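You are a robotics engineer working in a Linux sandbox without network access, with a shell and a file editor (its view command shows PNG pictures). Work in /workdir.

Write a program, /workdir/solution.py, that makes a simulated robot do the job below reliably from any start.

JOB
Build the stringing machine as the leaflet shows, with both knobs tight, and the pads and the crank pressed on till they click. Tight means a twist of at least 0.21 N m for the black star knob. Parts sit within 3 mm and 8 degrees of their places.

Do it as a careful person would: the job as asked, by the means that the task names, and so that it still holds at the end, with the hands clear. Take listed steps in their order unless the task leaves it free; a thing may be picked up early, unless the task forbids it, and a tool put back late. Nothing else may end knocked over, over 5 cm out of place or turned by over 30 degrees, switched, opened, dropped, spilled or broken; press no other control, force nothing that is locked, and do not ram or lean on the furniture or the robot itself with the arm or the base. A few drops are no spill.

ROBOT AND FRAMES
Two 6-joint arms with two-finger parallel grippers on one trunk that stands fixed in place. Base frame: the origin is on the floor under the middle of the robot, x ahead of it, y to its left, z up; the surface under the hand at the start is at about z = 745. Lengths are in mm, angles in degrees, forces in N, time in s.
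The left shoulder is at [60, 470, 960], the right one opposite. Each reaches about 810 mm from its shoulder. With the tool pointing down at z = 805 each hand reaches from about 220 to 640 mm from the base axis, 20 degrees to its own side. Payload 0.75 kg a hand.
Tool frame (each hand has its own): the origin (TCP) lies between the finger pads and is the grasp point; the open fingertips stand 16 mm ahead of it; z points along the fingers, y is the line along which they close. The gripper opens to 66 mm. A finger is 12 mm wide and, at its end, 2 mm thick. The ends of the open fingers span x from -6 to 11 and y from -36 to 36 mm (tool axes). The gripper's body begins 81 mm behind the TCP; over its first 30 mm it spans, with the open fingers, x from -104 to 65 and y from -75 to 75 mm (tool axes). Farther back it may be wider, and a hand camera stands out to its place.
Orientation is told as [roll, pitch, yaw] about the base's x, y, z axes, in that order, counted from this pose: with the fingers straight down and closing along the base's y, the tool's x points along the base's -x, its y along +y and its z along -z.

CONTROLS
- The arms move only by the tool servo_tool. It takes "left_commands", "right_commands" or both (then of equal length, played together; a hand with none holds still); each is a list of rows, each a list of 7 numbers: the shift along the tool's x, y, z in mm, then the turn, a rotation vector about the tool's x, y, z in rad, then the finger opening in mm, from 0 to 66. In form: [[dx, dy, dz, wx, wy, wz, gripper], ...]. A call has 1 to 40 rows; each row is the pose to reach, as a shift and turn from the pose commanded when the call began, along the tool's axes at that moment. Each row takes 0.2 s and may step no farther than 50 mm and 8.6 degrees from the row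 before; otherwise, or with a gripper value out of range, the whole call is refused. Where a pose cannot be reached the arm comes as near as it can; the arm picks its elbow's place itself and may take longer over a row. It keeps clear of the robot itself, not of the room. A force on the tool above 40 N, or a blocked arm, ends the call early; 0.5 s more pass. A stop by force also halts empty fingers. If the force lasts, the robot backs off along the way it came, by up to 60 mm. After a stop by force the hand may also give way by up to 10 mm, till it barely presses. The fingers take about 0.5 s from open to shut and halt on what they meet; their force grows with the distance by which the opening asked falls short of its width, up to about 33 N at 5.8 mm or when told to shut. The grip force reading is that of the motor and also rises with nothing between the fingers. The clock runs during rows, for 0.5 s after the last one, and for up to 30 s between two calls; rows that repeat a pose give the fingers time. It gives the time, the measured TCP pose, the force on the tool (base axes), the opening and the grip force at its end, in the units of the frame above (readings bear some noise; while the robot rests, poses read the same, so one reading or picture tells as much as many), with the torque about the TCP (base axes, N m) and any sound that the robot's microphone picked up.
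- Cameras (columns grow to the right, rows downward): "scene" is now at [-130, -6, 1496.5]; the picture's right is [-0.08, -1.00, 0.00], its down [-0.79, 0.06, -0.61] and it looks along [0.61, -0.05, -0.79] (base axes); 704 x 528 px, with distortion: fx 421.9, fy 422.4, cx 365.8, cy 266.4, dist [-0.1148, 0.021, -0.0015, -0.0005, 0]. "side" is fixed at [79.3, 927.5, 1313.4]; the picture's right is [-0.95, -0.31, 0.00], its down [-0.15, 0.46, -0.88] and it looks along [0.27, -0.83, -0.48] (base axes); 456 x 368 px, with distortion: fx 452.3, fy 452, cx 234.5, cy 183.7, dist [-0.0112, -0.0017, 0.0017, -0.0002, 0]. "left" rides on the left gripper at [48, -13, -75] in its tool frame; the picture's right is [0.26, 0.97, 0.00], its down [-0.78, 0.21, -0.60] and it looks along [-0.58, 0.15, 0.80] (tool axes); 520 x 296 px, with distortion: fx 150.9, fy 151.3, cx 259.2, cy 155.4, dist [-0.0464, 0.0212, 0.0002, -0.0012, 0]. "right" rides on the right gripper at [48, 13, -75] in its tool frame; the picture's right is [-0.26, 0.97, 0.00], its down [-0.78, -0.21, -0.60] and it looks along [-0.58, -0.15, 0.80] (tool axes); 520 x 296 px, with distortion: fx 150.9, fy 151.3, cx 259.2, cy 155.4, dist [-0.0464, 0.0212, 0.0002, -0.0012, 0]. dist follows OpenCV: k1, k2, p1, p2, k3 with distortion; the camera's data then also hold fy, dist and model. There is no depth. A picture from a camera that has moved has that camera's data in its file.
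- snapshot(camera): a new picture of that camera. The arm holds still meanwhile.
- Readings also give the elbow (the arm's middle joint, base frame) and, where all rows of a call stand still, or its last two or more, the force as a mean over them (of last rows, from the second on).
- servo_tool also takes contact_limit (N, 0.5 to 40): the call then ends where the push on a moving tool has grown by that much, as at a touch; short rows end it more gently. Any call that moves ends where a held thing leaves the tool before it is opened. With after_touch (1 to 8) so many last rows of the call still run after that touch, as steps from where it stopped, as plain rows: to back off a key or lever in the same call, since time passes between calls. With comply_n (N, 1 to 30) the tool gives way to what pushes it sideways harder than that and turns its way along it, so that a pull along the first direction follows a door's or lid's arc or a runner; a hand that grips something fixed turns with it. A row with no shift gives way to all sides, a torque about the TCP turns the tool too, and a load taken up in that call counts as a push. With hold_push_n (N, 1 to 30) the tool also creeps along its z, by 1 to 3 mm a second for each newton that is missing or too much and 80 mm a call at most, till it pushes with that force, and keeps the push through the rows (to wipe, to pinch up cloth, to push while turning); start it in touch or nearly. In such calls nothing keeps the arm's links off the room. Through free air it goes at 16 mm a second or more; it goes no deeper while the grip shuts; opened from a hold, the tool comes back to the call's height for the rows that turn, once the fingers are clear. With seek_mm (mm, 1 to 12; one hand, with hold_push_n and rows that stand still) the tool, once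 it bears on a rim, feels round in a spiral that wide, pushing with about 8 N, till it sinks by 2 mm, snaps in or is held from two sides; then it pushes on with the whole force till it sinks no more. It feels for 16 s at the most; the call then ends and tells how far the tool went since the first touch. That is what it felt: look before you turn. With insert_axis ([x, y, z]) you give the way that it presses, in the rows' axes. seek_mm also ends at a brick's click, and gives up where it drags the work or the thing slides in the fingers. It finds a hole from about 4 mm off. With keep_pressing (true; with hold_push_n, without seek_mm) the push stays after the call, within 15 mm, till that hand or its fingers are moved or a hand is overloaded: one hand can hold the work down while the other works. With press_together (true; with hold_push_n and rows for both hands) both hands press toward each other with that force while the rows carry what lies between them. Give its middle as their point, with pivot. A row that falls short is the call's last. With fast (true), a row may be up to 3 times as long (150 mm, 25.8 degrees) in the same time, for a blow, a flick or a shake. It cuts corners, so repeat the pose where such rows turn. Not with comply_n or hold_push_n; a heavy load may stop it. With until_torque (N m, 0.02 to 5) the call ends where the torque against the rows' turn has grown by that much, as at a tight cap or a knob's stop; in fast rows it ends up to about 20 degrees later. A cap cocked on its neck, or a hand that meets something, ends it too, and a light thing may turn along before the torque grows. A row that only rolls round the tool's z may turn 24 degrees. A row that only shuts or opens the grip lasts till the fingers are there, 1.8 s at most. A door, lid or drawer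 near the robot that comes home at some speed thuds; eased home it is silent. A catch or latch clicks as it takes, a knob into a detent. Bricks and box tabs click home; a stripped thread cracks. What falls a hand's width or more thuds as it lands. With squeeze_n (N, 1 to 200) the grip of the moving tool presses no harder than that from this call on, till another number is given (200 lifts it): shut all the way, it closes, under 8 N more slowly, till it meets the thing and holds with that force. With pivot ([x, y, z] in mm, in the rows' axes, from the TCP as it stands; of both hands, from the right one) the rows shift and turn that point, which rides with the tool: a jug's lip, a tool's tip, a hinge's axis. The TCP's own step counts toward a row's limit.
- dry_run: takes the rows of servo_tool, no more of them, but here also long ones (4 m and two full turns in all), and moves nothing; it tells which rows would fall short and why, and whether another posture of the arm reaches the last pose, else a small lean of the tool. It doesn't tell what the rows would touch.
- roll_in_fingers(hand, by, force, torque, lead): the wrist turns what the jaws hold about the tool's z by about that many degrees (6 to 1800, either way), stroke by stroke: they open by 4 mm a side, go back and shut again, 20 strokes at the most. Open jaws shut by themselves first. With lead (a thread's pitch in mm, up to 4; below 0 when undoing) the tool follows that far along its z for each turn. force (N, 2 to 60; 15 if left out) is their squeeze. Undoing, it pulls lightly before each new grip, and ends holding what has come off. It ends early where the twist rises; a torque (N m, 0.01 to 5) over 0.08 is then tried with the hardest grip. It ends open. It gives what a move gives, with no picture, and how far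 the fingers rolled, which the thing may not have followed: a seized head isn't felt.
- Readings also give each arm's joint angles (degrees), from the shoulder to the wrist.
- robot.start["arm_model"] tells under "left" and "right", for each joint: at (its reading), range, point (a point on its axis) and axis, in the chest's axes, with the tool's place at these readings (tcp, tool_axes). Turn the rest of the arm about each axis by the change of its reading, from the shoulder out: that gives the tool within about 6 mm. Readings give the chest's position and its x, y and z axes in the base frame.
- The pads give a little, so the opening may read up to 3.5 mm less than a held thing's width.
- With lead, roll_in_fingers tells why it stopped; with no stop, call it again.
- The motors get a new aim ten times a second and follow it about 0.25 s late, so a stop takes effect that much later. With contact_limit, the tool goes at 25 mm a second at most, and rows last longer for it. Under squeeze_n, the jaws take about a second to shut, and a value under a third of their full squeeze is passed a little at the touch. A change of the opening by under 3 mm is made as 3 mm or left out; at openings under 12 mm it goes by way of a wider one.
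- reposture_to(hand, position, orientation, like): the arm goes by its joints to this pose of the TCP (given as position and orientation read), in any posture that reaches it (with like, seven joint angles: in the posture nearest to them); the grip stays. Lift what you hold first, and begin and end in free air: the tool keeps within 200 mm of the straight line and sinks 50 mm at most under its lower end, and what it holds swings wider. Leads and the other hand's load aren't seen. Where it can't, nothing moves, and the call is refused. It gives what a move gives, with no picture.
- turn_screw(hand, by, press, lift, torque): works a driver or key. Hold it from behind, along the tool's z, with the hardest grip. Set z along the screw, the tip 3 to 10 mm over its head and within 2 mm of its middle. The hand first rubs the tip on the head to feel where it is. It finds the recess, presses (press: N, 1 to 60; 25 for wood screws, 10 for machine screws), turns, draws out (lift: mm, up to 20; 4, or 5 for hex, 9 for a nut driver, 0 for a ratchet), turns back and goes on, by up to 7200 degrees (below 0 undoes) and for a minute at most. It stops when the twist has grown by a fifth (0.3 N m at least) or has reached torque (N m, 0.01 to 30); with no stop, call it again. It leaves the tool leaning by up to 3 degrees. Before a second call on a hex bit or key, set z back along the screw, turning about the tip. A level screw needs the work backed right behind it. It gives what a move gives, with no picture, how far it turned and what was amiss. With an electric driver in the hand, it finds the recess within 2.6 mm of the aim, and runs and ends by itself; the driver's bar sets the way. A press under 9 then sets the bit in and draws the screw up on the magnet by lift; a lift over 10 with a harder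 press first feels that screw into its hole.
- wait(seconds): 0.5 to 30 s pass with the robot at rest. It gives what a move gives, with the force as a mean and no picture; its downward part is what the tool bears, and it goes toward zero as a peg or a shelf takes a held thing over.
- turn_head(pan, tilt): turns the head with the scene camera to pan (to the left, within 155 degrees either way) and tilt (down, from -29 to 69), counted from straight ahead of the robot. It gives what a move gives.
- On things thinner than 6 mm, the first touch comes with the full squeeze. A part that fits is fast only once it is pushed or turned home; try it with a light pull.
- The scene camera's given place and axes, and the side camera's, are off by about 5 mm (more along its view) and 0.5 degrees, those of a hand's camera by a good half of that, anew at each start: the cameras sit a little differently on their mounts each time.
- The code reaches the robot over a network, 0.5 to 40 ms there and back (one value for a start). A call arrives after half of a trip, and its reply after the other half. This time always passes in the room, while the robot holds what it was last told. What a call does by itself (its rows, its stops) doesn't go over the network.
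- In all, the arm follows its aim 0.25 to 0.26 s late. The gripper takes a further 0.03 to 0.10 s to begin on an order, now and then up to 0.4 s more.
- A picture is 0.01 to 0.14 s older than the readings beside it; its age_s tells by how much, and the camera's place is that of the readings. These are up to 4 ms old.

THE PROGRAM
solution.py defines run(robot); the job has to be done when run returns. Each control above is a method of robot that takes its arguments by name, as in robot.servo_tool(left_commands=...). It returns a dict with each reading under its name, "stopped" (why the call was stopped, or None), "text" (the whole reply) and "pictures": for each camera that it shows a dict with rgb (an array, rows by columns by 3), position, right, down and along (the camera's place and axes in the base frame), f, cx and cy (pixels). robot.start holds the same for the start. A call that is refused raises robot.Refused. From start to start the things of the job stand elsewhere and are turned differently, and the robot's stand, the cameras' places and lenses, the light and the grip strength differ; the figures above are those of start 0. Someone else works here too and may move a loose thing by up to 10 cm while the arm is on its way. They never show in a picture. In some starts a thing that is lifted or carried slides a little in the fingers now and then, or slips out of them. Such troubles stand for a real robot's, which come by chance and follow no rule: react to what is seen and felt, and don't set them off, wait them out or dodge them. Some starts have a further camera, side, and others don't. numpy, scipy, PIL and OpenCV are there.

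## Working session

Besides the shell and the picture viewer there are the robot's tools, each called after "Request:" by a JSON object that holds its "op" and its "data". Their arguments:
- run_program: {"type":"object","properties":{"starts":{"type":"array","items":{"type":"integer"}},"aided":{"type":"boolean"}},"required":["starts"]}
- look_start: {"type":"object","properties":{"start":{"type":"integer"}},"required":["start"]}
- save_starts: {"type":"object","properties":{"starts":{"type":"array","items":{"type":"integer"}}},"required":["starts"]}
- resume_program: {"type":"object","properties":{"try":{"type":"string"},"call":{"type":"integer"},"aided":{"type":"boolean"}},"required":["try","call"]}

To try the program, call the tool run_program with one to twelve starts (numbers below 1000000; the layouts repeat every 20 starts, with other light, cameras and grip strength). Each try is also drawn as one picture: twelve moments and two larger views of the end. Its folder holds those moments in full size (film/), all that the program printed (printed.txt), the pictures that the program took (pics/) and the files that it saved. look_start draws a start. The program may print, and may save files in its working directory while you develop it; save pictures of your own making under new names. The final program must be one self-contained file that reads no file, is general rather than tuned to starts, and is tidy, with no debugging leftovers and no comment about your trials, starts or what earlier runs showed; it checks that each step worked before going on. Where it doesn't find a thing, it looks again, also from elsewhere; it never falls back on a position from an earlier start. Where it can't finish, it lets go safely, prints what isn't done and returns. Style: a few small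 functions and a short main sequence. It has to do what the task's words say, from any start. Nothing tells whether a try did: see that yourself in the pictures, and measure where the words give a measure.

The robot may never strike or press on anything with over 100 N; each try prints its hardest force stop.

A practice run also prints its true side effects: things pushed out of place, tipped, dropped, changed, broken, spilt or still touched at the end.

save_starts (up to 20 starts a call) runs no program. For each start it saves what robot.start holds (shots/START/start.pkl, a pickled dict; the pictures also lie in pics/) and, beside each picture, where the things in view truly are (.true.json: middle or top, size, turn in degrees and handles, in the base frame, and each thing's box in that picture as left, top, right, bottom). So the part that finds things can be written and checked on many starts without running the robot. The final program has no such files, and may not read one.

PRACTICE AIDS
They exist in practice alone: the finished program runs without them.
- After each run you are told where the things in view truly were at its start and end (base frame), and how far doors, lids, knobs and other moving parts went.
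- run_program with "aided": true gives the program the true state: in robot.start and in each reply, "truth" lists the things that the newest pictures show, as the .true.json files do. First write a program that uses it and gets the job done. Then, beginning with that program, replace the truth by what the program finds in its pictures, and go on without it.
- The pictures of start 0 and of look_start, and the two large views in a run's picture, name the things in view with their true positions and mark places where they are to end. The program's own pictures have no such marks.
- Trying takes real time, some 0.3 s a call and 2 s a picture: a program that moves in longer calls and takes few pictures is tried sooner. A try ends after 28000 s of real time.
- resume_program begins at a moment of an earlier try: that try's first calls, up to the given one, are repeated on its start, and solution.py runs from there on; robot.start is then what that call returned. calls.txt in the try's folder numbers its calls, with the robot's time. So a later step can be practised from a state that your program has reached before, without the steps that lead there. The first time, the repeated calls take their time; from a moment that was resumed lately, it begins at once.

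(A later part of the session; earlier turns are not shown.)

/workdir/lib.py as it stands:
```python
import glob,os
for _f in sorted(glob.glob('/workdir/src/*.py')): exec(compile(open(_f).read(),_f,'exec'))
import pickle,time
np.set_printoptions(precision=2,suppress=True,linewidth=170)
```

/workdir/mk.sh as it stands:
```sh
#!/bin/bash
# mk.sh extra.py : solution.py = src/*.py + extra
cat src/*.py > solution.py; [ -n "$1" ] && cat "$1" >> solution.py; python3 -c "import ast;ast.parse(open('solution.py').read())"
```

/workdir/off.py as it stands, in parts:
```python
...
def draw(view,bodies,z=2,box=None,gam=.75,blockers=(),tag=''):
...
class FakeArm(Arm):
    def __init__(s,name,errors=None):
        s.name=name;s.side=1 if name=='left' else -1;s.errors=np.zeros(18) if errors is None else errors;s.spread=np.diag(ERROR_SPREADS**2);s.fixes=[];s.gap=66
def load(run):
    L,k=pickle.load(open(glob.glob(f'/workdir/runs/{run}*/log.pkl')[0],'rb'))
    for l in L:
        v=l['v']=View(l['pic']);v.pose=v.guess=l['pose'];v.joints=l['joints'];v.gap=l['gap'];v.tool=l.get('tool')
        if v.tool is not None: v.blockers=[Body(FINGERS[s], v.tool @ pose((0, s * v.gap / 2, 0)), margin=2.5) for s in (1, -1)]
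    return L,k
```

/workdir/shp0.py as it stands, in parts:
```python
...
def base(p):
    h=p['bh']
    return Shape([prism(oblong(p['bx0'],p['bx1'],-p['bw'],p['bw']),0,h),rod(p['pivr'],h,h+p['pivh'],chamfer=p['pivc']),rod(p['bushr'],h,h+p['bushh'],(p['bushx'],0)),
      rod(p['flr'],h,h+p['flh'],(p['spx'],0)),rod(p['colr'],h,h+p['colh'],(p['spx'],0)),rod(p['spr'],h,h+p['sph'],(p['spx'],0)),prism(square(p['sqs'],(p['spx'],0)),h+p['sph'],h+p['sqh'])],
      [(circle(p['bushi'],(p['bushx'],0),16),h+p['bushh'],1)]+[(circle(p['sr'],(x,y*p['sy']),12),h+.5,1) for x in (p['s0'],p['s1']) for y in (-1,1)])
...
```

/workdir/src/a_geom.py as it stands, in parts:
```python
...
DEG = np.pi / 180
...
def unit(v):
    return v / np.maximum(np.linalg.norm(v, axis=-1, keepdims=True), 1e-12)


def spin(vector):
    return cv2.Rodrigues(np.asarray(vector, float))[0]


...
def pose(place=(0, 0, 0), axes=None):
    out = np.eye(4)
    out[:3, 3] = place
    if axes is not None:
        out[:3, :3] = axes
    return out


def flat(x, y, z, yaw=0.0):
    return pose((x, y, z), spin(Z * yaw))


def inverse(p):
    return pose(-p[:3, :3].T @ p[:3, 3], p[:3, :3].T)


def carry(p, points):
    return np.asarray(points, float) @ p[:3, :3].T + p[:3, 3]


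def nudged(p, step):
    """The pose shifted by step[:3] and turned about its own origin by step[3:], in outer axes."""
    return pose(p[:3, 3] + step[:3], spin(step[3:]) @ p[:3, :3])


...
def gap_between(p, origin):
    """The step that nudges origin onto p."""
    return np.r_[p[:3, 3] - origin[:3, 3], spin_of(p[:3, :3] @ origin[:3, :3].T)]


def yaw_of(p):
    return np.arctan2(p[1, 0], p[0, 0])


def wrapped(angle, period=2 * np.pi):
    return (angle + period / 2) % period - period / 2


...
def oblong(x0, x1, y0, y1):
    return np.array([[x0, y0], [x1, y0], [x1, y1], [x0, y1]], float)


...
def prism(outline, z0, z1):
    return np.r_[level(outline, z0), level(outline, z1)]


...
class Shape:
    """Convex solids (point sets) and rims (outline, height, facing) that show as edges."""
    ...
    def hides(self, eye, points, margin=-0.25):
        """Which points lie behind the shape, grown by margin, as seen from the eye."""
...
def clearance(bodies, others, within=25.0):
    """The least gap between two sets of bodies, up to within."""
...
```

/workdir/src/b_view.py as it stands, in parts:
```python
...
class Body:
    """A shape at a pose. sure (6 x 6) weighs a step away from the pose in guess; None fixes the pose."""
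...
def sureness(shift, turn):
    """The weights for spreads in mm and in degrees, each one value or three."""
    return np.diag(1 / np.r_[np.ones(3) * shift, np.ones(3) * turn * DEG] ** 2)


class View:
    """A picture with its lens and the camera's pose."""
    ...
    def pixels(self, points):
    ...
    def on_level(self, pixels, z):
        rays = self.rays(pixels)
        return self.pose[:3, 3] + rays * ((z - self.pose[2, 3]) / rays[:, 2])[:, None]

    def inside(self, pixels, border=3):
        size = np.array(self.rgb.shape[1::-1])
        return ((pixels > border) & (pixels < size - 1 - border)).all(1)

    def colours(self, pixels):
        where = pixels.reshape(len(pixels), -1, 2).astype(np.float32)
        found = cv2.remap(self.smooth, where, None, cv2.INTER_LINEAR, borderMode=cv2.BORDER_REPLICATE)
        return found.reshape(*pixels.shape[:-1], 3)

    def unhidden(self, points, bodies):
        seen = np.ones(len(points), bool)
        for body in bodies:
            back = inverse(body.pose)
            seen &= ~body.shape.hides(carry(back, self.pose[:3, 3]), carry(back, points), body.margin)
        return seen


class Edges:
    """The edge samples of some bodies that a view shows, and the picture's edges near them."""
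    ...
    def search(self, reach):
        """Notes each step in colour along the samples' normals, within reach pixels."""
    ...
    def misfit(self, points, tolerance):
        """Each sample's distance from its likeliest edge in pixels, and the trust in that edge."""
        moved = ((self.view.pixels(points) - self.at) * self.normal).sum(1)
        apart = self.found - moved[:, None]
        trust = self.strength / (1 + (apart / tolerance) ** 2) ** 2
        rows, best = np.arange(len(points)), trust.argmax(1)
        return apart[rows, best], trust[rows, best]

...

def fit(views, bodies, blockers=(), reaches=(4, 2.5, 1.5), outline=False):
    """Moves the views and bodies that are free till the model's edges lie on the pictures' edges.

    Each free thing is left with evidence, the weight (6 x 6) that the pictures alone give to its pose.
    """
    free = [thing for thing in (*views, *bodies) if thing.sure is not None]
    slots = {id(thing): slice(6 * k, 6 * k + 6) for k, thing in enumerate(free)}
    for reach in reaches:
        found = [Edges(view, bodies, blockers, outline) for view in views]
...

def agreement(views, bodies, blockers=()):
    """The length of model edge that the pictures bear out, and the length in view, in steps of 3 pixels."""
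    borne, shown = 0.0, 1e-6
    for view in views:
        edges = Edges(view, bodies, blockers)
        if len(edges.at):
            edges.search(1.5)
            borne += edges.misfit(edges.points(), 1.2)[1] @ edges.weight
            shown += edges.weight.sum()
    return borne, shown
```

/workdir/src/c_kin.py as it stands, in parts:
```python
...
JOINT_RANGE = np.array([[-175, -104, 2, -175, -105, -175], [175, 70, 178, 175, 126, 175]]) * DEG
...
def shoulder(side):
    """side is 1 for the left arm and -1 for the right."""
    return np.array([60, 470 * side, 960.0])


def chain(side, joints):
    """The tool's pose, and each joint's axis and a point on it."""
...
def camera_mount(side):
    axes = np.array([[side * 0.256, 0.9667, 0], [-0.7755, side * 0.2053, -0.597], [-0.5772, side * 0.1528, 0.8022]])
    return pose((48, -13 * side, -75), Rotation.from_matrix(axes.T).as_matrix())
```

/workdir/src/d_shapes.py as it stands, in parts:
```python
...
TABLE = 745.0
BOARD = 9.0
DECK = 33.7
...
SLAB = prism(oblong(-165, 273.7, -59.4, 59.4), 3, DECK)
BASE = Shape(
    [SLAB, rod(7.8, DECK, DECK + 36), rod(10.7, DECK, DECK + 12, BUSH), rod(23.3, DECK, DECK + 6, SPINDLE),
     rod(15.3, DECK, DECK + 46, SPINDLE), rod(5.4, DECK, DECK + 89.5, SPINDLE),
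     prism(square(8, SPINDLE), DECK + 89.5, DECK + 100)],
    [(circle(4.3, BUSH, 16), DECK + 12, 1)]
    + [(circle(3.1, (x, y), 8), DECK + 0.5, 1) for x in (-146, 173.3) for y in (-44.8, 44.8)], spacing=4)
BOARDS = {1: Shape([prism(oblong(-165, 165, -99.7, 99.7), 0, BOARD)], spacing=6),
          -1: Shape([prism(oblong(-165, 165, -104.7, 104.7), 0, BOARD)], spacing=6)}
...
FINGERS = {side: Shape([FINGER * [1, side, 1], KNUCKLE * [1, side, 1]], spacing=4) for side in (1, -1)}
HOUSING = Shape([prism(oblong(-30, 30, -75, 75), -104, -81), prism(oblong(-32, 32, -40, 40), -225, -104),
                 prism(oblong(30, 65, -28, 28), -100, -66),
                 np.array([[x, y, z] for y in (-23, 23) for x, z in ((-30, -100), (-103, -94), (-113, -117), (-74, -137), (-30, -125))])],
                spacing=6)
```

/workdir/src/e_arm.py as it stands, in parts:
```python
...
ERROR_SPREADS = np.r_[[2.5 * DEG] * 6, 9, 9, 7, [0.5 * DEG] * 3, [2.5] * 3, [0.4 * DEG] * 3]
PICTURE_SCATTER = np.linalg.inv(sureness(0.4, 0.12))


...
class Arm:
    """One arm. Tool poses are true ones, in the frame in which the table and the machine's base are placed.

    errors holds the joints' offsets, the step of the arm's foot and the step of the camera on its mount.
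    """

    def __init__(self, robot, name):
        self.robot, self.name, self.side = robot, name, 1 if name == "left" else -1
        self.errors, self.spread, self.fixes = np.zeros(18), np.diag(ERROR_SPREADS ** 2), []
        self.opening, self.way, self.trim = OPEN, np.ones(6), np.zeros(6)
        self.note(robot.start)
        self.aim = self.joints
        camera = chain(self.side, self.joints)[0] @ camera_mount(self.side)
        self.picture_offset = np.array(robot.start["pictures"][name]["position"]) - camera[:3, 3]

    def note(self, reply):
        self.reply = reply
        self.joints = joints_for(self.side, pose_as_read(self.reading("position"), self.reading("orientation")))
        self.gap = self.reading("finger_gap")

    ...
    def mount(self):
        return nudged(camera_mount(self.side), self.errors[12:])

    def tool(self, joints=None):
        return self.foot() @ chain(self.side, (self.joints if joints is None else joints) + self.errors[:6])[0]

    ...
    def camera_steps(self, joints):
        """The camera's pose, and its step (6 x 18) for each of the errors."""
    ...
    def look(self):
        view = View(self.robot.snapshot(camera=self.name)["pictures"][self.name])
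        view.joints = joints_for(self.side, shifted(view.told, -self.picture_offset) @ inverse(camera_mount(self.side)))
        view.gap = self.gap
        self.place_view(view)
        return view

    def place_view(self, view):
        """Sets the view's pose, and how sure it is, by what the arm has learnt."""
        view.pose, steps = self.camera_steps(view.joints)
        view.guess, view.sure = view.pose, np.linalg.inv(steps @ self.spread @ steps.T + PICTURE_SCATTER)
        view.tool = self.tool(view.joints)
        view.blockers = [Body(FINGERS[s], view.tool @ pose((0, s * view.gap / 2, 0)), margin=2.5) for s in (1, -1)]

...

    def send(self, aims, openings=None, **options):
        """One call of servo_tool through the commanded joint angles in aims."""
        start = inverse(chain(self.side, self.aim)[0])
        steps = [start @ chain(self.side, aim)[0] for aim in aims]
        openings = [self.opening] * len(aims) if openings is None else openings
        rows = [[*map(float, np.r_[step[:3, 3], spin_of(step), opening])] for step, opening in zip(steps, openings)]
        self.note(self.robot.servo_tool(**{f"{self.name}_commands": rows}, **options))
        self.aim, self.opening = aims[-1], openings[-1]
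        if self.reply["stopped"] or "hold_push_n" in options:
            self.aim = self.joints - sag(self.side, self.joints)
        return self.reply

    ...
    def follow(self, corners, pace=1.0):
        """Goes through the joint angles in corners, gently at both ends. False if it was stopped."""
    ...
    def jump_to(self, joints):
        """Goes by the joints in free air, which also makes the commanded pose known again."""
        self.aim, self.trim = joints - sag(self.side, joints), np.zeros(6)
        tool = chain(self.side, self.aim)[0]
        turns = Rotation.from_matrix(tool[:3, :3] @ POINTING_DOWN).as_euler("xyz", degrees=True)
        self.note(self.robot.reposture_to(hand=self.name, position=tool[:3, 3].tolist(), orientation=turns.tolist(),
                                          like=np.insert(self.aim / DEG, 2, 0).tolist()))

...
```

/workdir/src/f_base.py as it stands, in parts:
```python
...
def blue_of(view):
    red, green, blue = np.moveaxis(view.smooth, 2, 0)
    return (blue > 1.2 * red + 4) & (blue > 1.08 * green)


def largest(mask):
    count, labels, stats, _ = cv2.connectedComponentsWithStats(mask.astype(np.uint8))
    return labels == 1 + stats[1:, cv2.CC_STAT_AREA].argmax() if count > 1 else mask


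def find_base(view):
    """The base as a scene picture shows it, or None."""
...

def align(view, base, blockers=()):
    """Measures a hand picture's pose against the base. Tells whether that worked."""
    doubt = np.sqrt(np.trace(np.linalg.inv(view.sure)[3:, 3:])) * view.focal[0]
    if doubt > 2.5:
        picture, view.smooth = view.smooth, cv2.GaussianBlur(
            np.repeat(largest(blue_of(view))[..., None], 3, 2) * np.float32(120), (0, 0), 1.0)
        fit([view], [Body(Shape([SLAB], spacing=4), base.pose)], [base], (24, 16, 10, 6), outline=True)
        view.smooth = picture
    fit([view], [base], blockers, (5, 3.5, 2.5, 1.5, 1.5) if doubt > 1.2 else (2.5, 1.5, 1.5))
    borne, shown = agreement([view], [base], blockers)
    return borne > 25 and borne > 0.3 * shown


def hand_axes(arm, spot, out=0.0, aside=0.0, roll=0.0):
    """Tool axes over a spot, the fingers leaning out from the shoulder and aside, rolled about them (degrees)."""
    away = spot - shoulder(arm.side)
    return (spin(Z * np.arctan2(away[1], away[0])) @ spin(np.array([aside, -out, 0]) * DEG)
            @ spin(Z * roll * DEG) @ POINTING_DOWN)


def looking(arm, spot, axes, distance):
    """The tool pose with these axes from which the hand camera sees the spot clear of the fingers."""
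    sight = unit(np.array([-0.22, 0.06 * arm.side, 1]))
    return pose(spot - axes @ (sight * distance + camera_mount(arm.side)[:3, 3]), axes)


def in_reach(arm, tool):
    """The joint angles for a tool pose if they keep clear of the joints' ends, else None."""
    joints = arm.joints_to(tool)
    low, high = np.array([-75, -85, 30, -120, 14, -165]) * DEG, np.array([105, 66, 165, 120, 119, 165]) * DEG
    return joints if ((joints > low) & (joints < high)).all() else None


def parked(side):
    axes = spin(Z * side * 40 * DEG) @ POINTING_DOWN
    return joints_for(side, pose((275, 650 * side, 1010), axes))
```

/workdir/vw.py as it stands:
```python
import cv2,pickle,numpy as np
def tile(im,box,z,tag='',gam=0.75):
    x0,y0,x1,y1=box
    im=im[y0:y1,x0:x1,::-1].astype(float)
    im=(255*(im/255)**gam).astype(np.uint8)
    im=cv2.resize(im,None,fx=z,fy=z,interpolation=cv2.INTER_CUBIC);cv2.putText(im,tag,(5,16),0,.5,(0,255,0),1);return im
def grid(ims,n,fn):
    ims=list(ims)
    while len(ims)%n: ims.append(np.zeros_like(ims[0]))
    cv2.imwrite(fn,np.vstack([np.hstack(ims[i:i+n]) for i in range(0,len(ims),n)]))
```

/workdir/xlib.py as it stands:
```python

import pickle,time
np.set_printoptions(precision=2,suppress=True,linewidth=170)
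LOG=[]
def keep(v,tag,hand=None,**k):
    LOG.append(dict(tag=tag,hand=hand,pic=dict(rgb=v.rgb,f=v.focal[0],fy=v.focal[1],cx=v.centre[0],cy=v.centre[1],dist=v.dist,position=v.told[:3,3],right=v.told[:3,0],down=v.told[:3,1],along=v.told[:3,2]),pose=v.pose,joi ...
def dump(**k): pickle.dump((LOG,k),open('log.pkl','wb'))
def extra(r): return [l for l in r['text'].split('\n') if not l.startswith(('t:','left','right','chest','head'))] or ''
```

View /workdir/v/a.png

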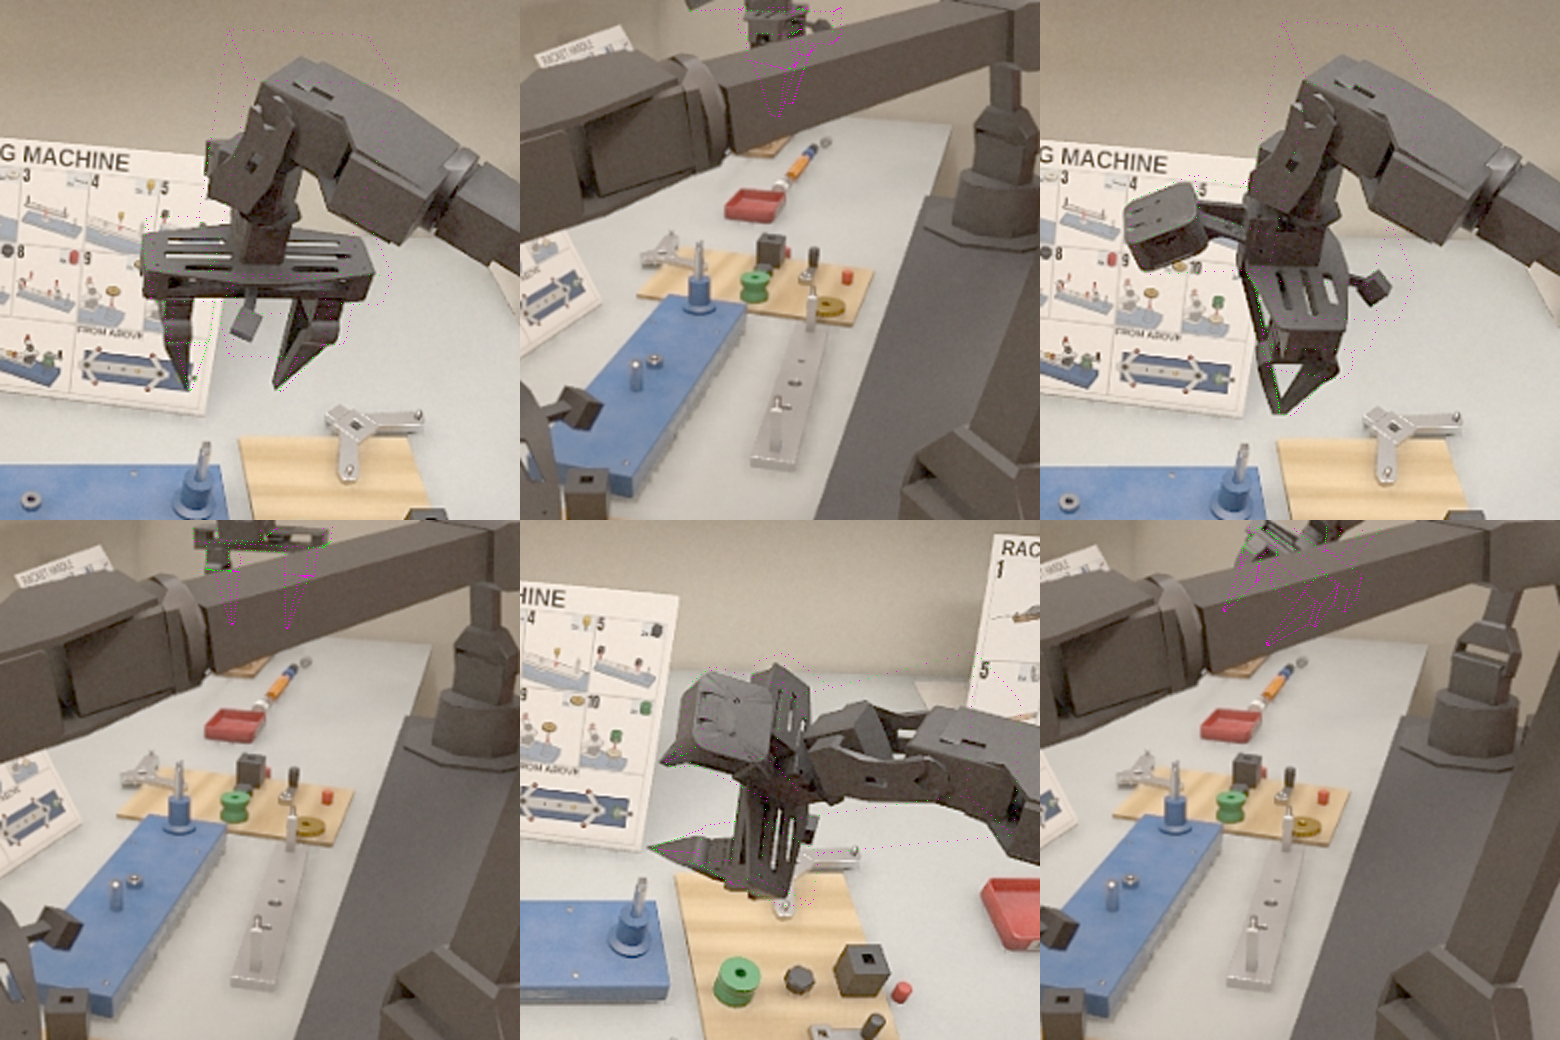

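```bash
cd /workdir; cat > t2.py <<'E'
from off import *
import json
out={}
for s in range(20):
    d=pickle.load(open(f'shots/{s}/start.pkl','rb'));v=View(d['pictures']['scene']);T=json.load(open(f'shots/{s}/pics/000_scene.true.json'))['things']
    b=find_base(v)
    if b is None: print(s,'no base');continue
    pts=carry(b.pose,[[x,y,0] for x in range(-140,260,20) for y in (-85,-100,85,100)]);grey=np.median(v.colours(v.pixels(pts))[:,None] if 0 else v.colours(v.pixels(pts)[:,None])[:,0],0)
    print(s,b.pose[:2,3],'%.1f'%(yaw_of(b.pose)/DEG),'%.2f'%np.divide(*agreement([v],[b])),grey,v.focal[0])
    for t in T:
        c=np.array(t['centre']);n=t['name']
        if t['tilt']>20: continue
        top=c+[0,0,t['size'][2]/2];off={'white bearing ring':18,'toothed wheel':15,'green string drum':14,'black tower':13}.get(n,0)
        if n=='turntable bar': top=c+[0,0,-27]+spin(Z*t['yaw']*DEG)@[100,0,0]
        if n=='support fork': top=c+[0,0,-2]+spin(Z*t['yaw']*DEG)@[10,40,0]
        if n=='winding crank': continue
        out.setdefault(n,[]).append(v.colours(v.pixels(np.array([top+[off,0,0]]))[:,None])[0,0]/grey)
    out.setdefault('wood',[]).extend(v.colours(v.pixels(carry(b.pose,[[-300,y,9] for y in (-80,-40,0,40)]+[[400,y,9] for y in (-80,40)]))[:,None])[:,0]/grey)
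for n,c in out.items():
    c=np.array(c);f=np.c_[c.mean(1),c[:,0]/c.sum(1),c[:,1]/c.sum(1),c[:,2]/c.sum(1)];print(n,len(c),*np.percentile(f,[15,50,85],axis=0).T)
L,k=load('007');b=Body(BASE,k['base'])
for l in L[::2]:
    v=l['v'];pts=carry(b.pose,[[x,y,0] for x in range(-140,260,20) for y in (-85,-100,85,100)]);u=v.pixels(pts);m=v.inside(u)&v.unhidden(pts,v.blockers+[b])
    if m.sum()>5: print(l['tag'],l['hand'],np.median(v.colours(u[m][:,None])[:,0],0),v.rgb.mean())
E
python3 t2.py
```

```text
0 [435.05  61.87] -90.0 0.70 [161.27 151.88 136.48] 421.9
1 [498.94  35.17] -90.0 0.76 [150.71 144.1  127.86] 359.1
2 [499.05  24.97] -89.8 0.68 [207.83 200.48 183.99] 406.4
3 [505.03 130.39] -89.4 0.66 [153.4  145.32 135.96] 386.7
4 [ 585.06 -128.26] -89.9 0.50 [178.82 167.21 143.5 ] 328.5
5 [441.54 -76.77] -89.4 0.74 [159.8  155.72 141.56] 365.3
6 [485.95  27.35] -89.3 0.65 [180.57 166.81 148.09] 349.9
7 [484.35  70.52] -90.2 0.71 [168.35 166.25 155.18] 423.8
8 [441.46  74.03] -90.2 0.75 [175.86 166.96 154.21] 431.7
9 [483.39  80.8 ] -90.4 0.74 [159.55 152.2  139.62] 403.9
10 [434.39 -22.25] -89.8 0.75 [155.02 151.33 151.75] 425.5
11 [533.42  79.75] -90.1 0.66 [191.95 186.71 166.76] 417.9
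12 [474.81 -30.6 ] -90.1 0.67 [153.8  152.5  144.07] 406.1
13 [444.57 -30.74] -89.8 0.74 [167.36 154.19 137.11] 336.9
14 [484.9  -70.83] -89.8 0.74 [181.65 168.94 154.96] 337.5
15 [481.65 122.22] -89.4 0.80 [157.99 149.67 139.71] 362.8
16 [427.26 -20.03] -90.1 0.60 [164.63 153.64 144.08] 431.6
17 [475.42  25.11] -89.3 0.66 [164.01 164.92 158.68] 336.9
18 [476.82  32.11] -89.9 0.58 [221.21 215.49 210.74] 413.7
19 [438.26 -32.01] -89.9 0.75 [134.85 133.7  125.46] 396.2
white bearing ring 20 [1.09 1.34 1.43] [0.34 0.35 0.37] [0.33 0.33 0.34] [0.3  0.32 0.32]
turntable bar 20 [1.2  1.38 1.52] [0.33 0.33 0.34] [0.33 0.33 0.33] [0.33 0.34 0.34]
yellow lock pin 19 [0.65 0.84 0.94] [0.44 0.49 0.52] [0.34 0.38 0.39] [0.09 0.12 0.22]
black tower 40 [0.22 0.35 0.49] [0.34 0.35 0.37] [0.33 0.33 0.33] [0.29 0.32 0.33]
support fork 40 [0.7  0.84 0.95] [0.34 0.35 0.38] [0.33 0.33 0.33] [0.29 0.32 0.33]
toothed wheel 20 [0.52 0.66 0.76] [0.48 0.5  0.51] [0.37 0.38 0.38] [0.11 0.13 0.14]
green string drum 20 [0.5  0.62 0.74] [0.24 0.26 0.34] [0.41 0.46 0.48] [0.25 0.27 0.29]
red side pad 61 [0.46 0.67 0.93] [0.42 0.55 0.64] [0.2  0.25 0.33] [0.16 0.19 0.28]
black star knob 39 [0.28 0.34 0.44] [0.34 0.37 0.41] [0.33 0.33 0.33] [0.25 0.31 0.33]
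wood 120 [0.74 0.87 0.97] [0.42 0.43 0.45] [0.34 0.34 0.34] [0.22 0.23 0.24]
scene None [183.98 173.38 157.8 ] 104.59357782369146
scene None [184.88 175.15 161.84] 97.9059549687213
cal left [166.15 155.41 143.21] 90.84776507276507
cal left [152.32 140.82 128.84] 90.9229145010395
cal left [145.45 136.81 137.84] 86.39632276507277
cal left [173.49 161.5  148.24] 84.1328374047124
cal left [151.37 147.6  139.19] 78.08706254331254
cal left [147.32 137.89 127.35] 84.15632796257796
cal right [175.44 163.84 146.85] 91.89823284823285
cal right [179.01 167.75 150.57] 95.51510741510741
cal right [154.1  146.46 139.98] 90.26253031878032
cal right [172.58 161.87 146.28] 86.45610923423423
cal right [175.09 166.16 151.44] 89.00658783783784
cal right [171.47 163.49 148.16] 97.64295738045737
hand None [160.49 149.9  134.71] 73.89952803203661
hand None [157.22 146.69 132.32] 73.72647708492245
hand None [163.68 151.1  136.3 ] 74.33062984680905
```

```bash
cd /workdir; python3 - <<'E'
s=open('src/b_view.py').read()
a=s.index('def fit(');b=s.index('def agreement')
s=s[:a]+'''def equations(found, free, tolerance, arm):
    """The normal equations of the edges for a step of each free thing and, last, of the arm's errors."""
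    slots = {id(thing): slice(6 * k, 6 * k + 6) for k, thing in enumerate(free)}
    size = 6 * len(free) + (len(arm.errors) if arm else 0)
    weights, pull = np.zeros((size, size)), np.zeros(size)
    for edges in found:
        points, view = edges.points(), edges.view
        apart, trust = edges.misfit(points, tolerance)
        slopes, effect = edges.slopes(points), np.zeros((len(points), size))
        for thing, share in [(view, -1)] + [(b, edges.owner[:, None] == k) for k, b in enumerate(edges.bodies)]:
            if id(thing) in slots:
                effect[:, slots[id(thing)]] = share * np.c_[slopes, np.cross(points - thing.pose[:3, 3], slopes)]
        if arm:
            effect[:, 6 * len(free):] = effect[:, slots[id(view)]] @ arm.camera_steps(view.joints)[1]
        weighed = effect.T * (trust * edges.weight / (0.4 + 0.4 * tolerance ** 2))
        weights, pull = weights + weighed @ effect, pull + weighed @ apart
    for thing in free:
        slot = slots[id(thing)]
        weights[slot, slot] += thing.sure
        pull[slot] -= thing.sure @ gap_between(thing.pose, thing.guess)
    if arm:
        weights[6 * len(free):, 6 * len(free):] += arm.sure
        pull[6 * len(free):] -= arm.sure @ (arm.errors - arm.guess)
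    return weights, pull


def fit(views, bodies, blockers=(), reaches=(4, 2.5, 1.5), outline=False, arm=None, still=False):
    """Moves the free bodies, the free views unless still, and the arm's errors till model and pictures agree.

    Gives the covariance of all that was free.
    """
    free = [thing for thing in (*bodies, *(() if still else views)) if thing.sure is not None]
    for reach in reaches:
        found = [edges for edges in (Edges(view, bodies, blockers, outline) for view in views) if len(edges.at)]
        for edges in found:
            edges.search(reach)
        for tolerance in (0.7 * reach, 0.5 * reach, 0.35 * reach):
            weights, pull = equations(found, free, tolerance, arm)
            step = np.linalg.solve(weights, pull)
            for k, thing in enumerate(free):
                thing.pose = nudged(thing.pose, step[6 * k:6 * k + 6])
            if arm:
                arm.correct(step[6 * len(free):], views)
    return np.linalg.inv(weights)


'''+s[b:]
open('src/b_view.py','w').write(s)
s=open('src/e_arm.py').read()
a=s.index('    def place_view');b=s.index('    def send')
s=s[:a]+'''    def place_view(self, view, rest=np.zeros(6)):
        """Sets the view's pose by what the arm has learnt, but for the step in rest."""
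        view.tool = self.tool(view.joints)
        view.guess, view.sure = view.tool @ self.mount(), sureness(0.4, 0.12)
        view.pose = nudged(view.guess, rest)
        view.blockers = [Body(FINGERS[s], view.tool @ pose((0, s * view.gap / 2, 0)), margin=2.5) for s in (1, -1)]

    def correct(self, step, views):
        self.errors = self.errors + step
        for view in views:
            self.place_view(view, gap_between(view.pose, view.guess))

'''+s[b:]
s=s.replace("self.errors, self.spread, self.fixes = np.zeros(18), np.diag(ERROR_SPREADS ** 2), []","self.errors, self.guess, self.sure = np.zeros(18), np.zeros(18), np.diag(ERROR_SPREADS ** -2)")
s=s.replace("PICTURE_SCATTER = np.linalg.inv(sureness(0.4, 0.12))\n","")
s=s.replace("    errors holds the joints' offsets, the step of the arm's foot and the step of the camera on its mount.\n","    errors holds the joints' offsets, the step of the arm's foot and the step of the camera on its mount;\n    sure weighs a change of them from guess.\n")
open('src/e_arm.py','w').write(s)
s=open('src/f_base.py').read()
a=s.index('def align');b=s.index('def hand_axes')
s=s[:a]+'''def table_grey(view, base):
    """The table's colour in a picture, taken beside the base and beyond the boards."""
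    spots = carry(base.pose, [(x, y, 0) for x in range(-150, 280, 15) for y in (-150, -120, -90, 90, 120, 150)]
                  + [(x, y, 0) for x in (-470, -440, 560, 590) for y in range(-160, 180, 15)])
    pixels = view.pixels(spots)
    seen = view.inside(pixels) & view.unhidden(spots, [base, *view.blockers])
    colours = view.colours(pixels[seen]) if seen.sum() > 5 else view.smooth.reshape(-1, 3)[::50]
    plain = colours[(colours[:, 0] < 1.45 * colours[:, 2]) & (colours[:, 2] < 1.1 * colours[:, 0]) & (colours[:, 1] > 60)]
    return np.median(plain if len(plain) else colours, axis=0)


def find_boards(view, base):
    """The two boards at the ends of the base, each anchored at its far inner corner."""
    colour = view.smooth / table_grey(view, base)
    wood = (colour[..., 0] > 1.45 * colour[..., 2]) & (colour[..., 0] < 1.5 * colour[..., 1]) & (colour[..., 0] > 0.4)
    pixels = np.argwhere(cv2.morphologyEx(wood.astype(np.uint8), cv2.MORPH_OPEN, np.ones((3, 3))))[:, ::-1]
    spots = view.on_level(pixels, TABLE + BOARD)[:, :2] - base.pose[:2, 3]
    boards = []
    for side, shape in BOARDS.items():
        near = (abs(spots[:, 0]) < 260) & (abs(spots[:, 1] - (300 if side > 0 else -410)) < 170)
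        mask = np.zeros_like(wood)
        mask[pixels[near, 1], pixels[near, 0]] = True
        top = view.on_level(np.argwhere(largest(mask))[:, ::-1], TABLE + BOARD)
        if len(top) > 1000:
            yaw = wrapped(cv2.minAreaRect(top[:, :2].astype(np.float32))[2] * DEG, 90 * DEG)
            corner = np.percentile(top @ spin(Z * yaw) * [1, -side, 1], 99.5, axis=0)
            middle = spin(Z * yaw) @ ((corner - shape.corners.max(0)) * [1, -side, 0])
            boards.append(Body(shape, flat(*middle[:2], TABLE, yaw), sureness([10, 10, 0.01], [0.001, 0.001, 3])))
    if boards:
        fit([view], boards, [base], (6, 4, 2.5, 1.5))
    return boards


def align(arm, view, marks):
    """Teaches the arm by a hand picture of the base and the boards. Tells whether the picture fitted."""
    steps = arm.camera_steps(view.joints)[1]
    doubt = np.sqrt(np.trace((steps @ np.linalg.inv(arm.sure) @ steps.T)[3:, 3:])) * view.focal[0]
    if doubt > 2.5:
        picture, view.smooth = view.smooth, cv2.GaussianBlur(
            np.repeat(largest(blue_of(view))[..., None], 3, 2) * np.float32(120), (0, 0), 1.0)
        fit([view], [Body(Shape([SLAB], spacing=4), marks[0].pose)], marks[:1], (24, 16, 10, 6), True, arm)
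        view.smooth = picture
    spread = fit([view], marks, (), (5, 3.5, 2.5, 1.5) if doubt > 0.8 else (3, 2, 1.5), arm=arm)
    borne, shown = agreement([view], marks)
    fitted = borne > 25 and borne > 0.35 * shown
    if fitted:
        arm.guess, arm.sure = arm.errors, np.linalg.inv(spread[-18:, -18:])
    else:
        arm.correct(arm.guess - arm.errors, [view])
    return fitted


'''+s[b:]
s+='''

def calibrate(arm, base, boards):
    """Looks at the base and the nearer board from many sides and fits the arm's errors. Gives the views."""
    near = np.array([-100, 0, DECK]) if arm.side > 0 else np.array([190, 0, DECK])
    views = []
    for along, across, out, aside, roll, distance in (
            (0, 0, 20, 0, 0, 290), (0, 0, 15, 0, 60, 260), (0, 0, 20, 20, -60, 260), (100, 0, 35, -15, -130, 240),
            (100, 0, 35, 10, 0, 220), (0, 0, 5, -20, 130, 240), (-190, 80, 15, 0, 90, 270), (-190, 60, 20, 15, -60, 270),
            (-190, -60, -10, -15, 0, 260), (-170, -120, -5, 10, -110, 260), (-60, -130, 10, 0, 100, 250)):
        spot = carry(base.pose, near + [arm.side * along, across, 0])
        tools = [looking(arm, spot, hand_axes(arm, spot, lean, aside, roll), distance) for lean in range(out, 60, 5)]
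        for joints in [j for j in (in_reach(arm, tool) for tool in tools) if j is not None][:1]:
            arm.follow([joints])
            views.append(arm.look())
            align(arm, views[-1], [base, *boards])
    arm.guess, arm.sure = np.zeros(18), np.diag(ERROR_SPREADS ** -2)
    for view in views:
        arm.place_view(view)
    spread = fit(views, [base, *boards], (), (3, 2, 1.5, 1.5), arm=arm)
    arm.guess, arm.sure = arm.errors, np.linalg.inv(spread[-18:, -18:])
    return views
'''
open('src/f_base.py','w').write(s)
s=open('src/b_view.py').read()
s=s.replace("""        where = pixels.reshape(len(pixels), -1, 2).astype(np.float32)""","""        where = pixels.reshape(len(pixels), -1, 2).astype(np.float32)""")
open('src/b_view.py','w').write(s)
s=open('off.py').read()
s=s.replace("s.spread=np.diag(ERROR_SPREADS**2);s.fixes=[]","s.guess=np.zeros(18);s.sure=np.diag(ERROR_SPREADS**-2)")
open('off.py','w').write(s)
E
cat > t2.py <<'E'
from off import *
ims=[]
for s in range(20):
    d=pickle.load(open(f'shots/{s}/start.pkl','rb'));v=View(d['pictures']['scene']);b=find_base(v);B=find_boards(v,b)
    print(s,[(carry(inverse(b.pose),x.pose[:3,3])[:2].round(),round(yaw_of(x.pose)/DEG,1),round(np.divide(*agreement([v],[x],[b])),2)) for x in B])
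E
python3 t2.py | sed 's/np.float64//g;s/array//g'
```

```text
0 [(([-296.,  -16.]), (1.9), (0.64)), (([415., -39.]), (-0.3), (0.82))]
1 [(([-305.,  -41.]), (0.5), (0.65)), (([410., -43.]), (-1.3), (0.77))]
2 [(([-303.,  -42.]), (0.4), (0.72)), (([404., -45.]), (1.3), (0.67))]
3 [(([-317.,  -58.]), (4.7), (0.64)), (([419., -39.]), (0.2), (0.6))]
4 [(([-353.,  -39.]), (0.3), (0.61)), (([363., -57.]), (-3.3), (0.74))]
5 [(([-298.,  -20.]), (-2.3), (0.65)), (([412., -32.]), (-3.7), (0.77))]
6 [(([-298.,  -26.]), (4.4), (0.57)), (([414., -39.]), (-1.1), (0.66))]
7 [(([-291.,  -34.]), (-0.2), (0.67)), (([403., -41.]), (0.5), (0.7))]
8 [(([-316.,  -31.]), (-4.9), (0.76)), (([402., -46.]), (-1.4), (0.72))]
9 [(([-320.,  -25.]), (2.8), (0.7)), (([413., -38.]), (-0.3), (0.71))]
10 [(([-301.,  -39.]), (0.2), (0.75)), (([421., -38.]), (2.5), (0.86))]
11 [(([-330.,  -26.]), (10.6), (0.7)), (([426., -43.]), (-3.8), (0.55))]
12 [(([-296.,  -43.]), (-0.1), (0.6)), (([414., -42.]), (0.2), (0.67))]
13 [(([-296.,  -38.]), (0.3), (0.69)), (([414., -44.]), (-0.2), (0.63))]
14 [(([-328.,  -37.]), (1.9), (0.58)), (([408., -49.]), (2.1), (0.62))]
15 [(([-332.,  -18.]), (5.2), (0.81)), (([430., -17.]), (0.2), (0.72))]
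16 [(([-294.,  -49.]), (-0.2), (0.53)), (([410., -20.]), (-1.7), (0.61))]
17 [(([-290.,  -41.]), (0.1), (0.59)), (([433., -37.]), (-6.5), (0.71))]
18 [(([-281.,  -15.]), (2.2), (0.56)), (([438., -78.]), (6.5), (0.45))]
19 [(([-303.,  -22.]), (2.9), (0.72)), (([415., -39.]), (-0.0), (0.8))]
```

```bash
cd /workdir; cat > t2.py <<'E'
from off import *
L,k=load('007');base=Body(BASE,k['base'])
P=Body(Shape([prism(oblong(-300,180,-620,620),820,833)],spacing=8),pose(k['errors'][1][6:9]))
a=25*DEG
def leaf(w0,w1,d,h,a): return Shape([np.array([[x,d+t*np.sin(a)+e,t*np.cos(a)] for x in (w0,w1) for t in (0,h) for e in (0,1)])],spacing=8)
LF=Body(leaf(-130,230,190,260,a),base.pose)
ims=[draw(l['v'],[P,LF],1,gam=.5,tag=str(i))[:528] for i,l in enumerate(L) if l['tag']=='scene']
S=np.hstack(ims[:2])
H=[draw(l['v'],[P,LF],1,gam=.5,tag=str(i)) for i,l in enumerate(L) if l['tag']=='plate' or i in (8,11,12,20)]
grid(H,3,'v/b.png');H=cv2.imread('v/b.png');S=np.pad(S,((0,0),(0,H.shape[1]-S.shape[1]),(0,0)));cv2.imwrite('v/a.png',np.vstack([S,H]))
E
python3 t2.py
```

```text
(no output)
```

View /workdir/v/a.png

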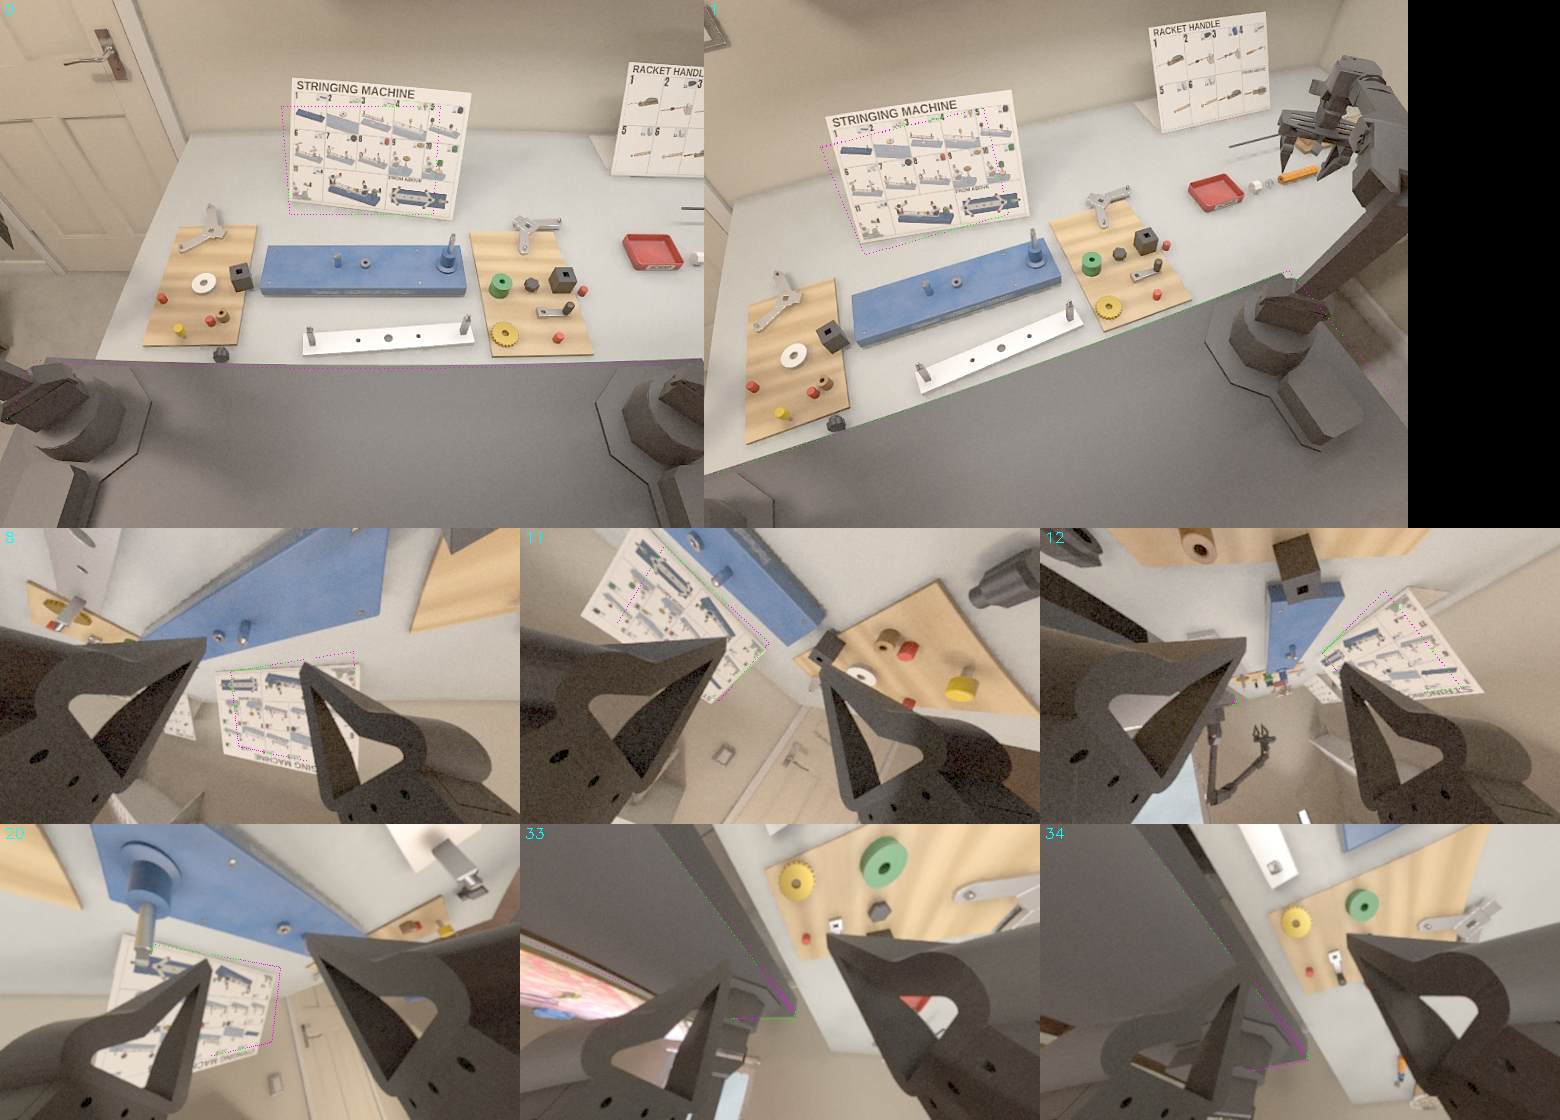

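```bash
cd /workdir; cat >> src/d_shapes.py <<'E'
PLATE = Shape([prism(oblong(-100, 181, -630, 630), 700, 834)], spacing=12)
LEAFLET = Shape([np.array([[x, y, z] for x in (-170, 320) for y, z in ((165, 0), (265, 290), (400, 0))])], spacing=12)
E
cat > src/g_world.py <<'E'


# ---------------------------------------------------------------- the workplace and moves through it


class Setback(Exception):
    """A step did not work out and has to be tried anew."""


def hand_at(tool, opening):
    return [Body(HOUSING, tool)] + [Body(FINGERS[s], tool @ pose((0, s * opening / 2, 0))) for s in (1, -1)]


class World:
    """The arms, the fixed things, and the parts as far as they have been seen."""

    def __init__(self, robot):
        self.robot, self.arms = robot, [Arm(robot, "left"), Arm(robot, "right")]
        self.base, self.boards, self.furniture, self.loose, self.built = None, [], [], [], []

    def things(self, without=()):
        return [b for b in (self.base, *self.boards, *self.loose, *self.built) if b not in without]

    def room(self, bodies, without=(), within=25.0):
        """The least gap between the bodies and everything else."""
        lowest = min(carry(body.pose, body.shape.corners)[:, 2].min() for body in bodies)
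        return clearance(bodies, self.things(without) + self.furniture, min(within, lowest - TABLE))

    def moving_with(self, arm, tool):
        return hand_at(tool, arm.opening) + ([Body(arm.held.shape, tool @ arm.in_hand)] if arm.held else [])

    def raised(self, arm, joints, by):
        """The joint angles with the wrist swung up about the shoulder."""
        angle = by / np.linalg.norm(chain(arm.side, joints)[2][4] - shoulder(arm.side))
        lifted = joints + np.array([0, -angle, 0, 0, angle * np.cos(joints[3]), 0])
        return np.clip(lifted, JOINT_RANGE[0] + 7 * DEG, JOINT_RANGE[1] - 7 * DEG)

    def route_room(self, arm, corners, enough):
        least = enough
        for a, b in zip(corners, corners[1:]):
            count = int(abs(b - a).sum() / (5 * DEG)) + 2
            for k in range(1, count):
                least = self.room(self.moving_with(arm, arm.tool(a + (b - a) * k / count)), [arm.held], least)
        return least

    def travel(self, arm, goal):
        """Takes the arm to the joint angles in goal by the lowest route that keeps clear."""
        for other in self.arms:
            if other is not arm and abs(other.joints - parked(other.side)).max() > 10 * DEG:
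                self.park(other)
        ends = [self.room(self.moving_with(arm, arm.tool(joints)), [arm.held], 28) for joints in (arm.joints, goal)]
        best = None
        for height in (0, 930, 980, 1040, 1100):
            corners = [self.raised(arm, joints, height - arm.tool(joints)[2, 3])
                       for joints in (arm.joints, goal) if arm.tool(joints)[2, 3] < height] + [goal]
            room = self.route_room(arm, [arm.joints, *corners], min(ends))
            if best is None or room > best[0] + 1:
                best = room, corners
            if room >= min(ends) - 1:
                break
        if not arm.follow(best[1], 0.7 if arm.held else 1.0):
            raise Setback(f"the {arm.name} arm was stopped on its way")

    def park(self, arm):
        corners = [self.raised(arm, arm.joints, max(0.0, 1010 - arm.tool()[2, 3])), parked(arm.side)]
        arm.follow(corners)

    def look_at(self, arm, spot, distance=170, earlier=(), wanted=None, without=()):
        """Takes a hand picture of the spot, along the wanted sight or from another side than the earlier views."""
        others = [unit(spot - view.pose[:3, 3]) for view in earlier]
        choices = []
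        for out, aside, roll, far in itertools.product(range(-30, 61, 15), (-36, -18, 0, 18, 36), range(-150, 151, 50), (0, 50)):
            tool = looking(arm, spot, hand_axes(arm, spot, out, aside, roll), distance + far)
            joints = in_reach(arm, tool)
            if joints is not None:
                eye = carry(tool, camera_mount(arm.side)[:3, 3])
                sight = unit(spot - eye)
                cost = abs(joints - arm.joints).max() * 0.3 + far / 60 + 4 * max(0, 0.8 + sight[2])
                cost += sum(12 * max(0, sight @ other - 0.78) for other in others)
                choices.append((cost + (0 if wanted is None else 12 * (1 - sight @ wanted)), joints, tool, eye))
        for _, joints, tool, eye in sorted(choices, key=lambda choice: choice[0]):
            blocked = any(b.shape.hides(carry(inverse(b.pose), eye), carry(inverse(b.pose), [spot + Z * 5]), 4)[0]
                          for b in self.things(without) + self.furniture if b not in self.boards and b is not self.base)
            if not blocked and self.room(self.moving_with(arm, tool), [arm.held]) > 18:
                self.travel(arm, joints)
                return arm.look()
        raise Setback(f"the {arm.name} hand can't look at {spot.round()}")

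    def scene(self, pan=0):
        """A picture from the head with the arms out of the way, set right by the base and the boards."""
        self.robot.turn_head(pan=pan, tilt=52)
        view = View(self.robot.snapshot(camera="scene")["pictures"]["scene"])
        if self.base:
            view.sure, view.blockers = sureness(5, 0.5), self.furniture[:1]
            fit([view], [self.base, *self.boards], (), (5, 3, 2, 1.5))
        return view

    def get_bearings(self):
        """Finds the base and the boards and calibrates both arms. Gives the pictures taken."""
        for arm in self.arms:
            arm.jump_to(parked(arm.side))
        for pan in (0, 15, -15, 30, -30):
            view = self.scene(pan)
            self.base = find_base(view)
            if self.base:
                break
        else:
            raise Setback("the machine's base is not to be seen")
        self.boards = find_boards(view, self.base)
        views = []
        for arm in self.arms:
            views += calibrate(arm, self.base, self.boards)
            self.park(arm)
        for board in self.boards:
            board.sure = None
        foot = (self.arms[0].errors[6:9] + self.arms[1].errors[6:9]) / 2
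        self.furniture = [Body(PLATE, pose(foot)), Body(LEAFLET, self.base.pose)]
        return views
E
python3 - <<'E'
s=open('/workdir/src/e_arm.py').read()
s=s.replace("        self.note(robot.start)\n","        self.held = self.in_hand = None\n        self.note(robot.start)\n")
open('/workdir/src/e_arm.py','w').write(s)
E
cat >> xlib.py <<'E'
class Spy:
    def __init__(s,r): s.r=r;s.start=r.start;s.Refused=r.Refused;s.truth={};s.last=None;s.take(r.start)
    def take(s,rep):
        s.last=rep.get('truth',s.last)
    def __getattr__(s,n):
        f=getattr(s.r,n)
        def g(**k):
            rep=f(**k);s.take(rep);return rep
        return g
E
cat xlib.py > x3.py; cat >> x3.py <<'E'
def run(robot):
    robot=Spy(robot);w=World(robot);t0=time.time()
    V=w.get_bearings()
    for v in V: keep(v,'cal','left' if v.joints is not None and any(v is x for x in V[:0]) else None)
    for l,v in zip(LOG,V): l['hand']='left' if np.linalg.norm(gap_between(w.arms[0].tool(v.joints),v.tool)[:3])<20 else 'right'
    print('cal %.0fs'%(time.time()-t0),len(V),'rest',np.sqrt(np.mean([gap_between(v.pose,v.guess)**2 for v in V],0))*[1,1,1,57,57,57],'agree',np.array([np.divide(*agreement([v],[w.base,*w.boards])) for v in V]).min())
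    for a in w.arms: print(a.errors[:6]/DEG,a.errors[6:9],a.errors[9:12]/DEG,a.errors[12:15],a.errors[15:]/DEG)
    T={}
    for pan in (0,-20,20):
        v=w.scene(pan);keep(v,'scene',truth=robot.last)
        for t in (robot.last['things'] if isinstance(robot.last,dict) else robot.last): T[t['name'],tuple(t['centre'])]=t
    off=(w.arms[0].errors[6:9]+w.arms[1].errors[6:9])/2*[1,1,0]
    T=[t for t in T.values() if t['centre'][1]>-650]
    w.loose=[Body(Shape([np.array(list(itertools.product((-.5,.5),repeat=3)))*t['size']],spacing=8),flat(*(t['centre']+off),t['yaw']*DEG)) for t in T]
    for a in w.arms:
        for t,b in zip(T,w.loose):
            if (t['centre'][1]>120)!=(a.side>0): continue
            E=[]
            for k in range(2):
                try: E.append(w.look_at(a,t['centre']+off,240 if 'bar' in t['name'] else 190 if 'fork' in t['name'] else 165,E,without=[b]));keep(E[-1],t['name'],a.name,truth=robot.last,target=t)
                except Setback as e: print(t['name'],e)
        w.park(a)
    dump(base=w.base.pose,boards=[b.pose for b in w.boards],errors=[a.errors for a in w.arms],T=T,off=off);print('all %.0fs'%(time.time()-t0))
E
./mk.sh x3.py
```

```text
(no output)
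```

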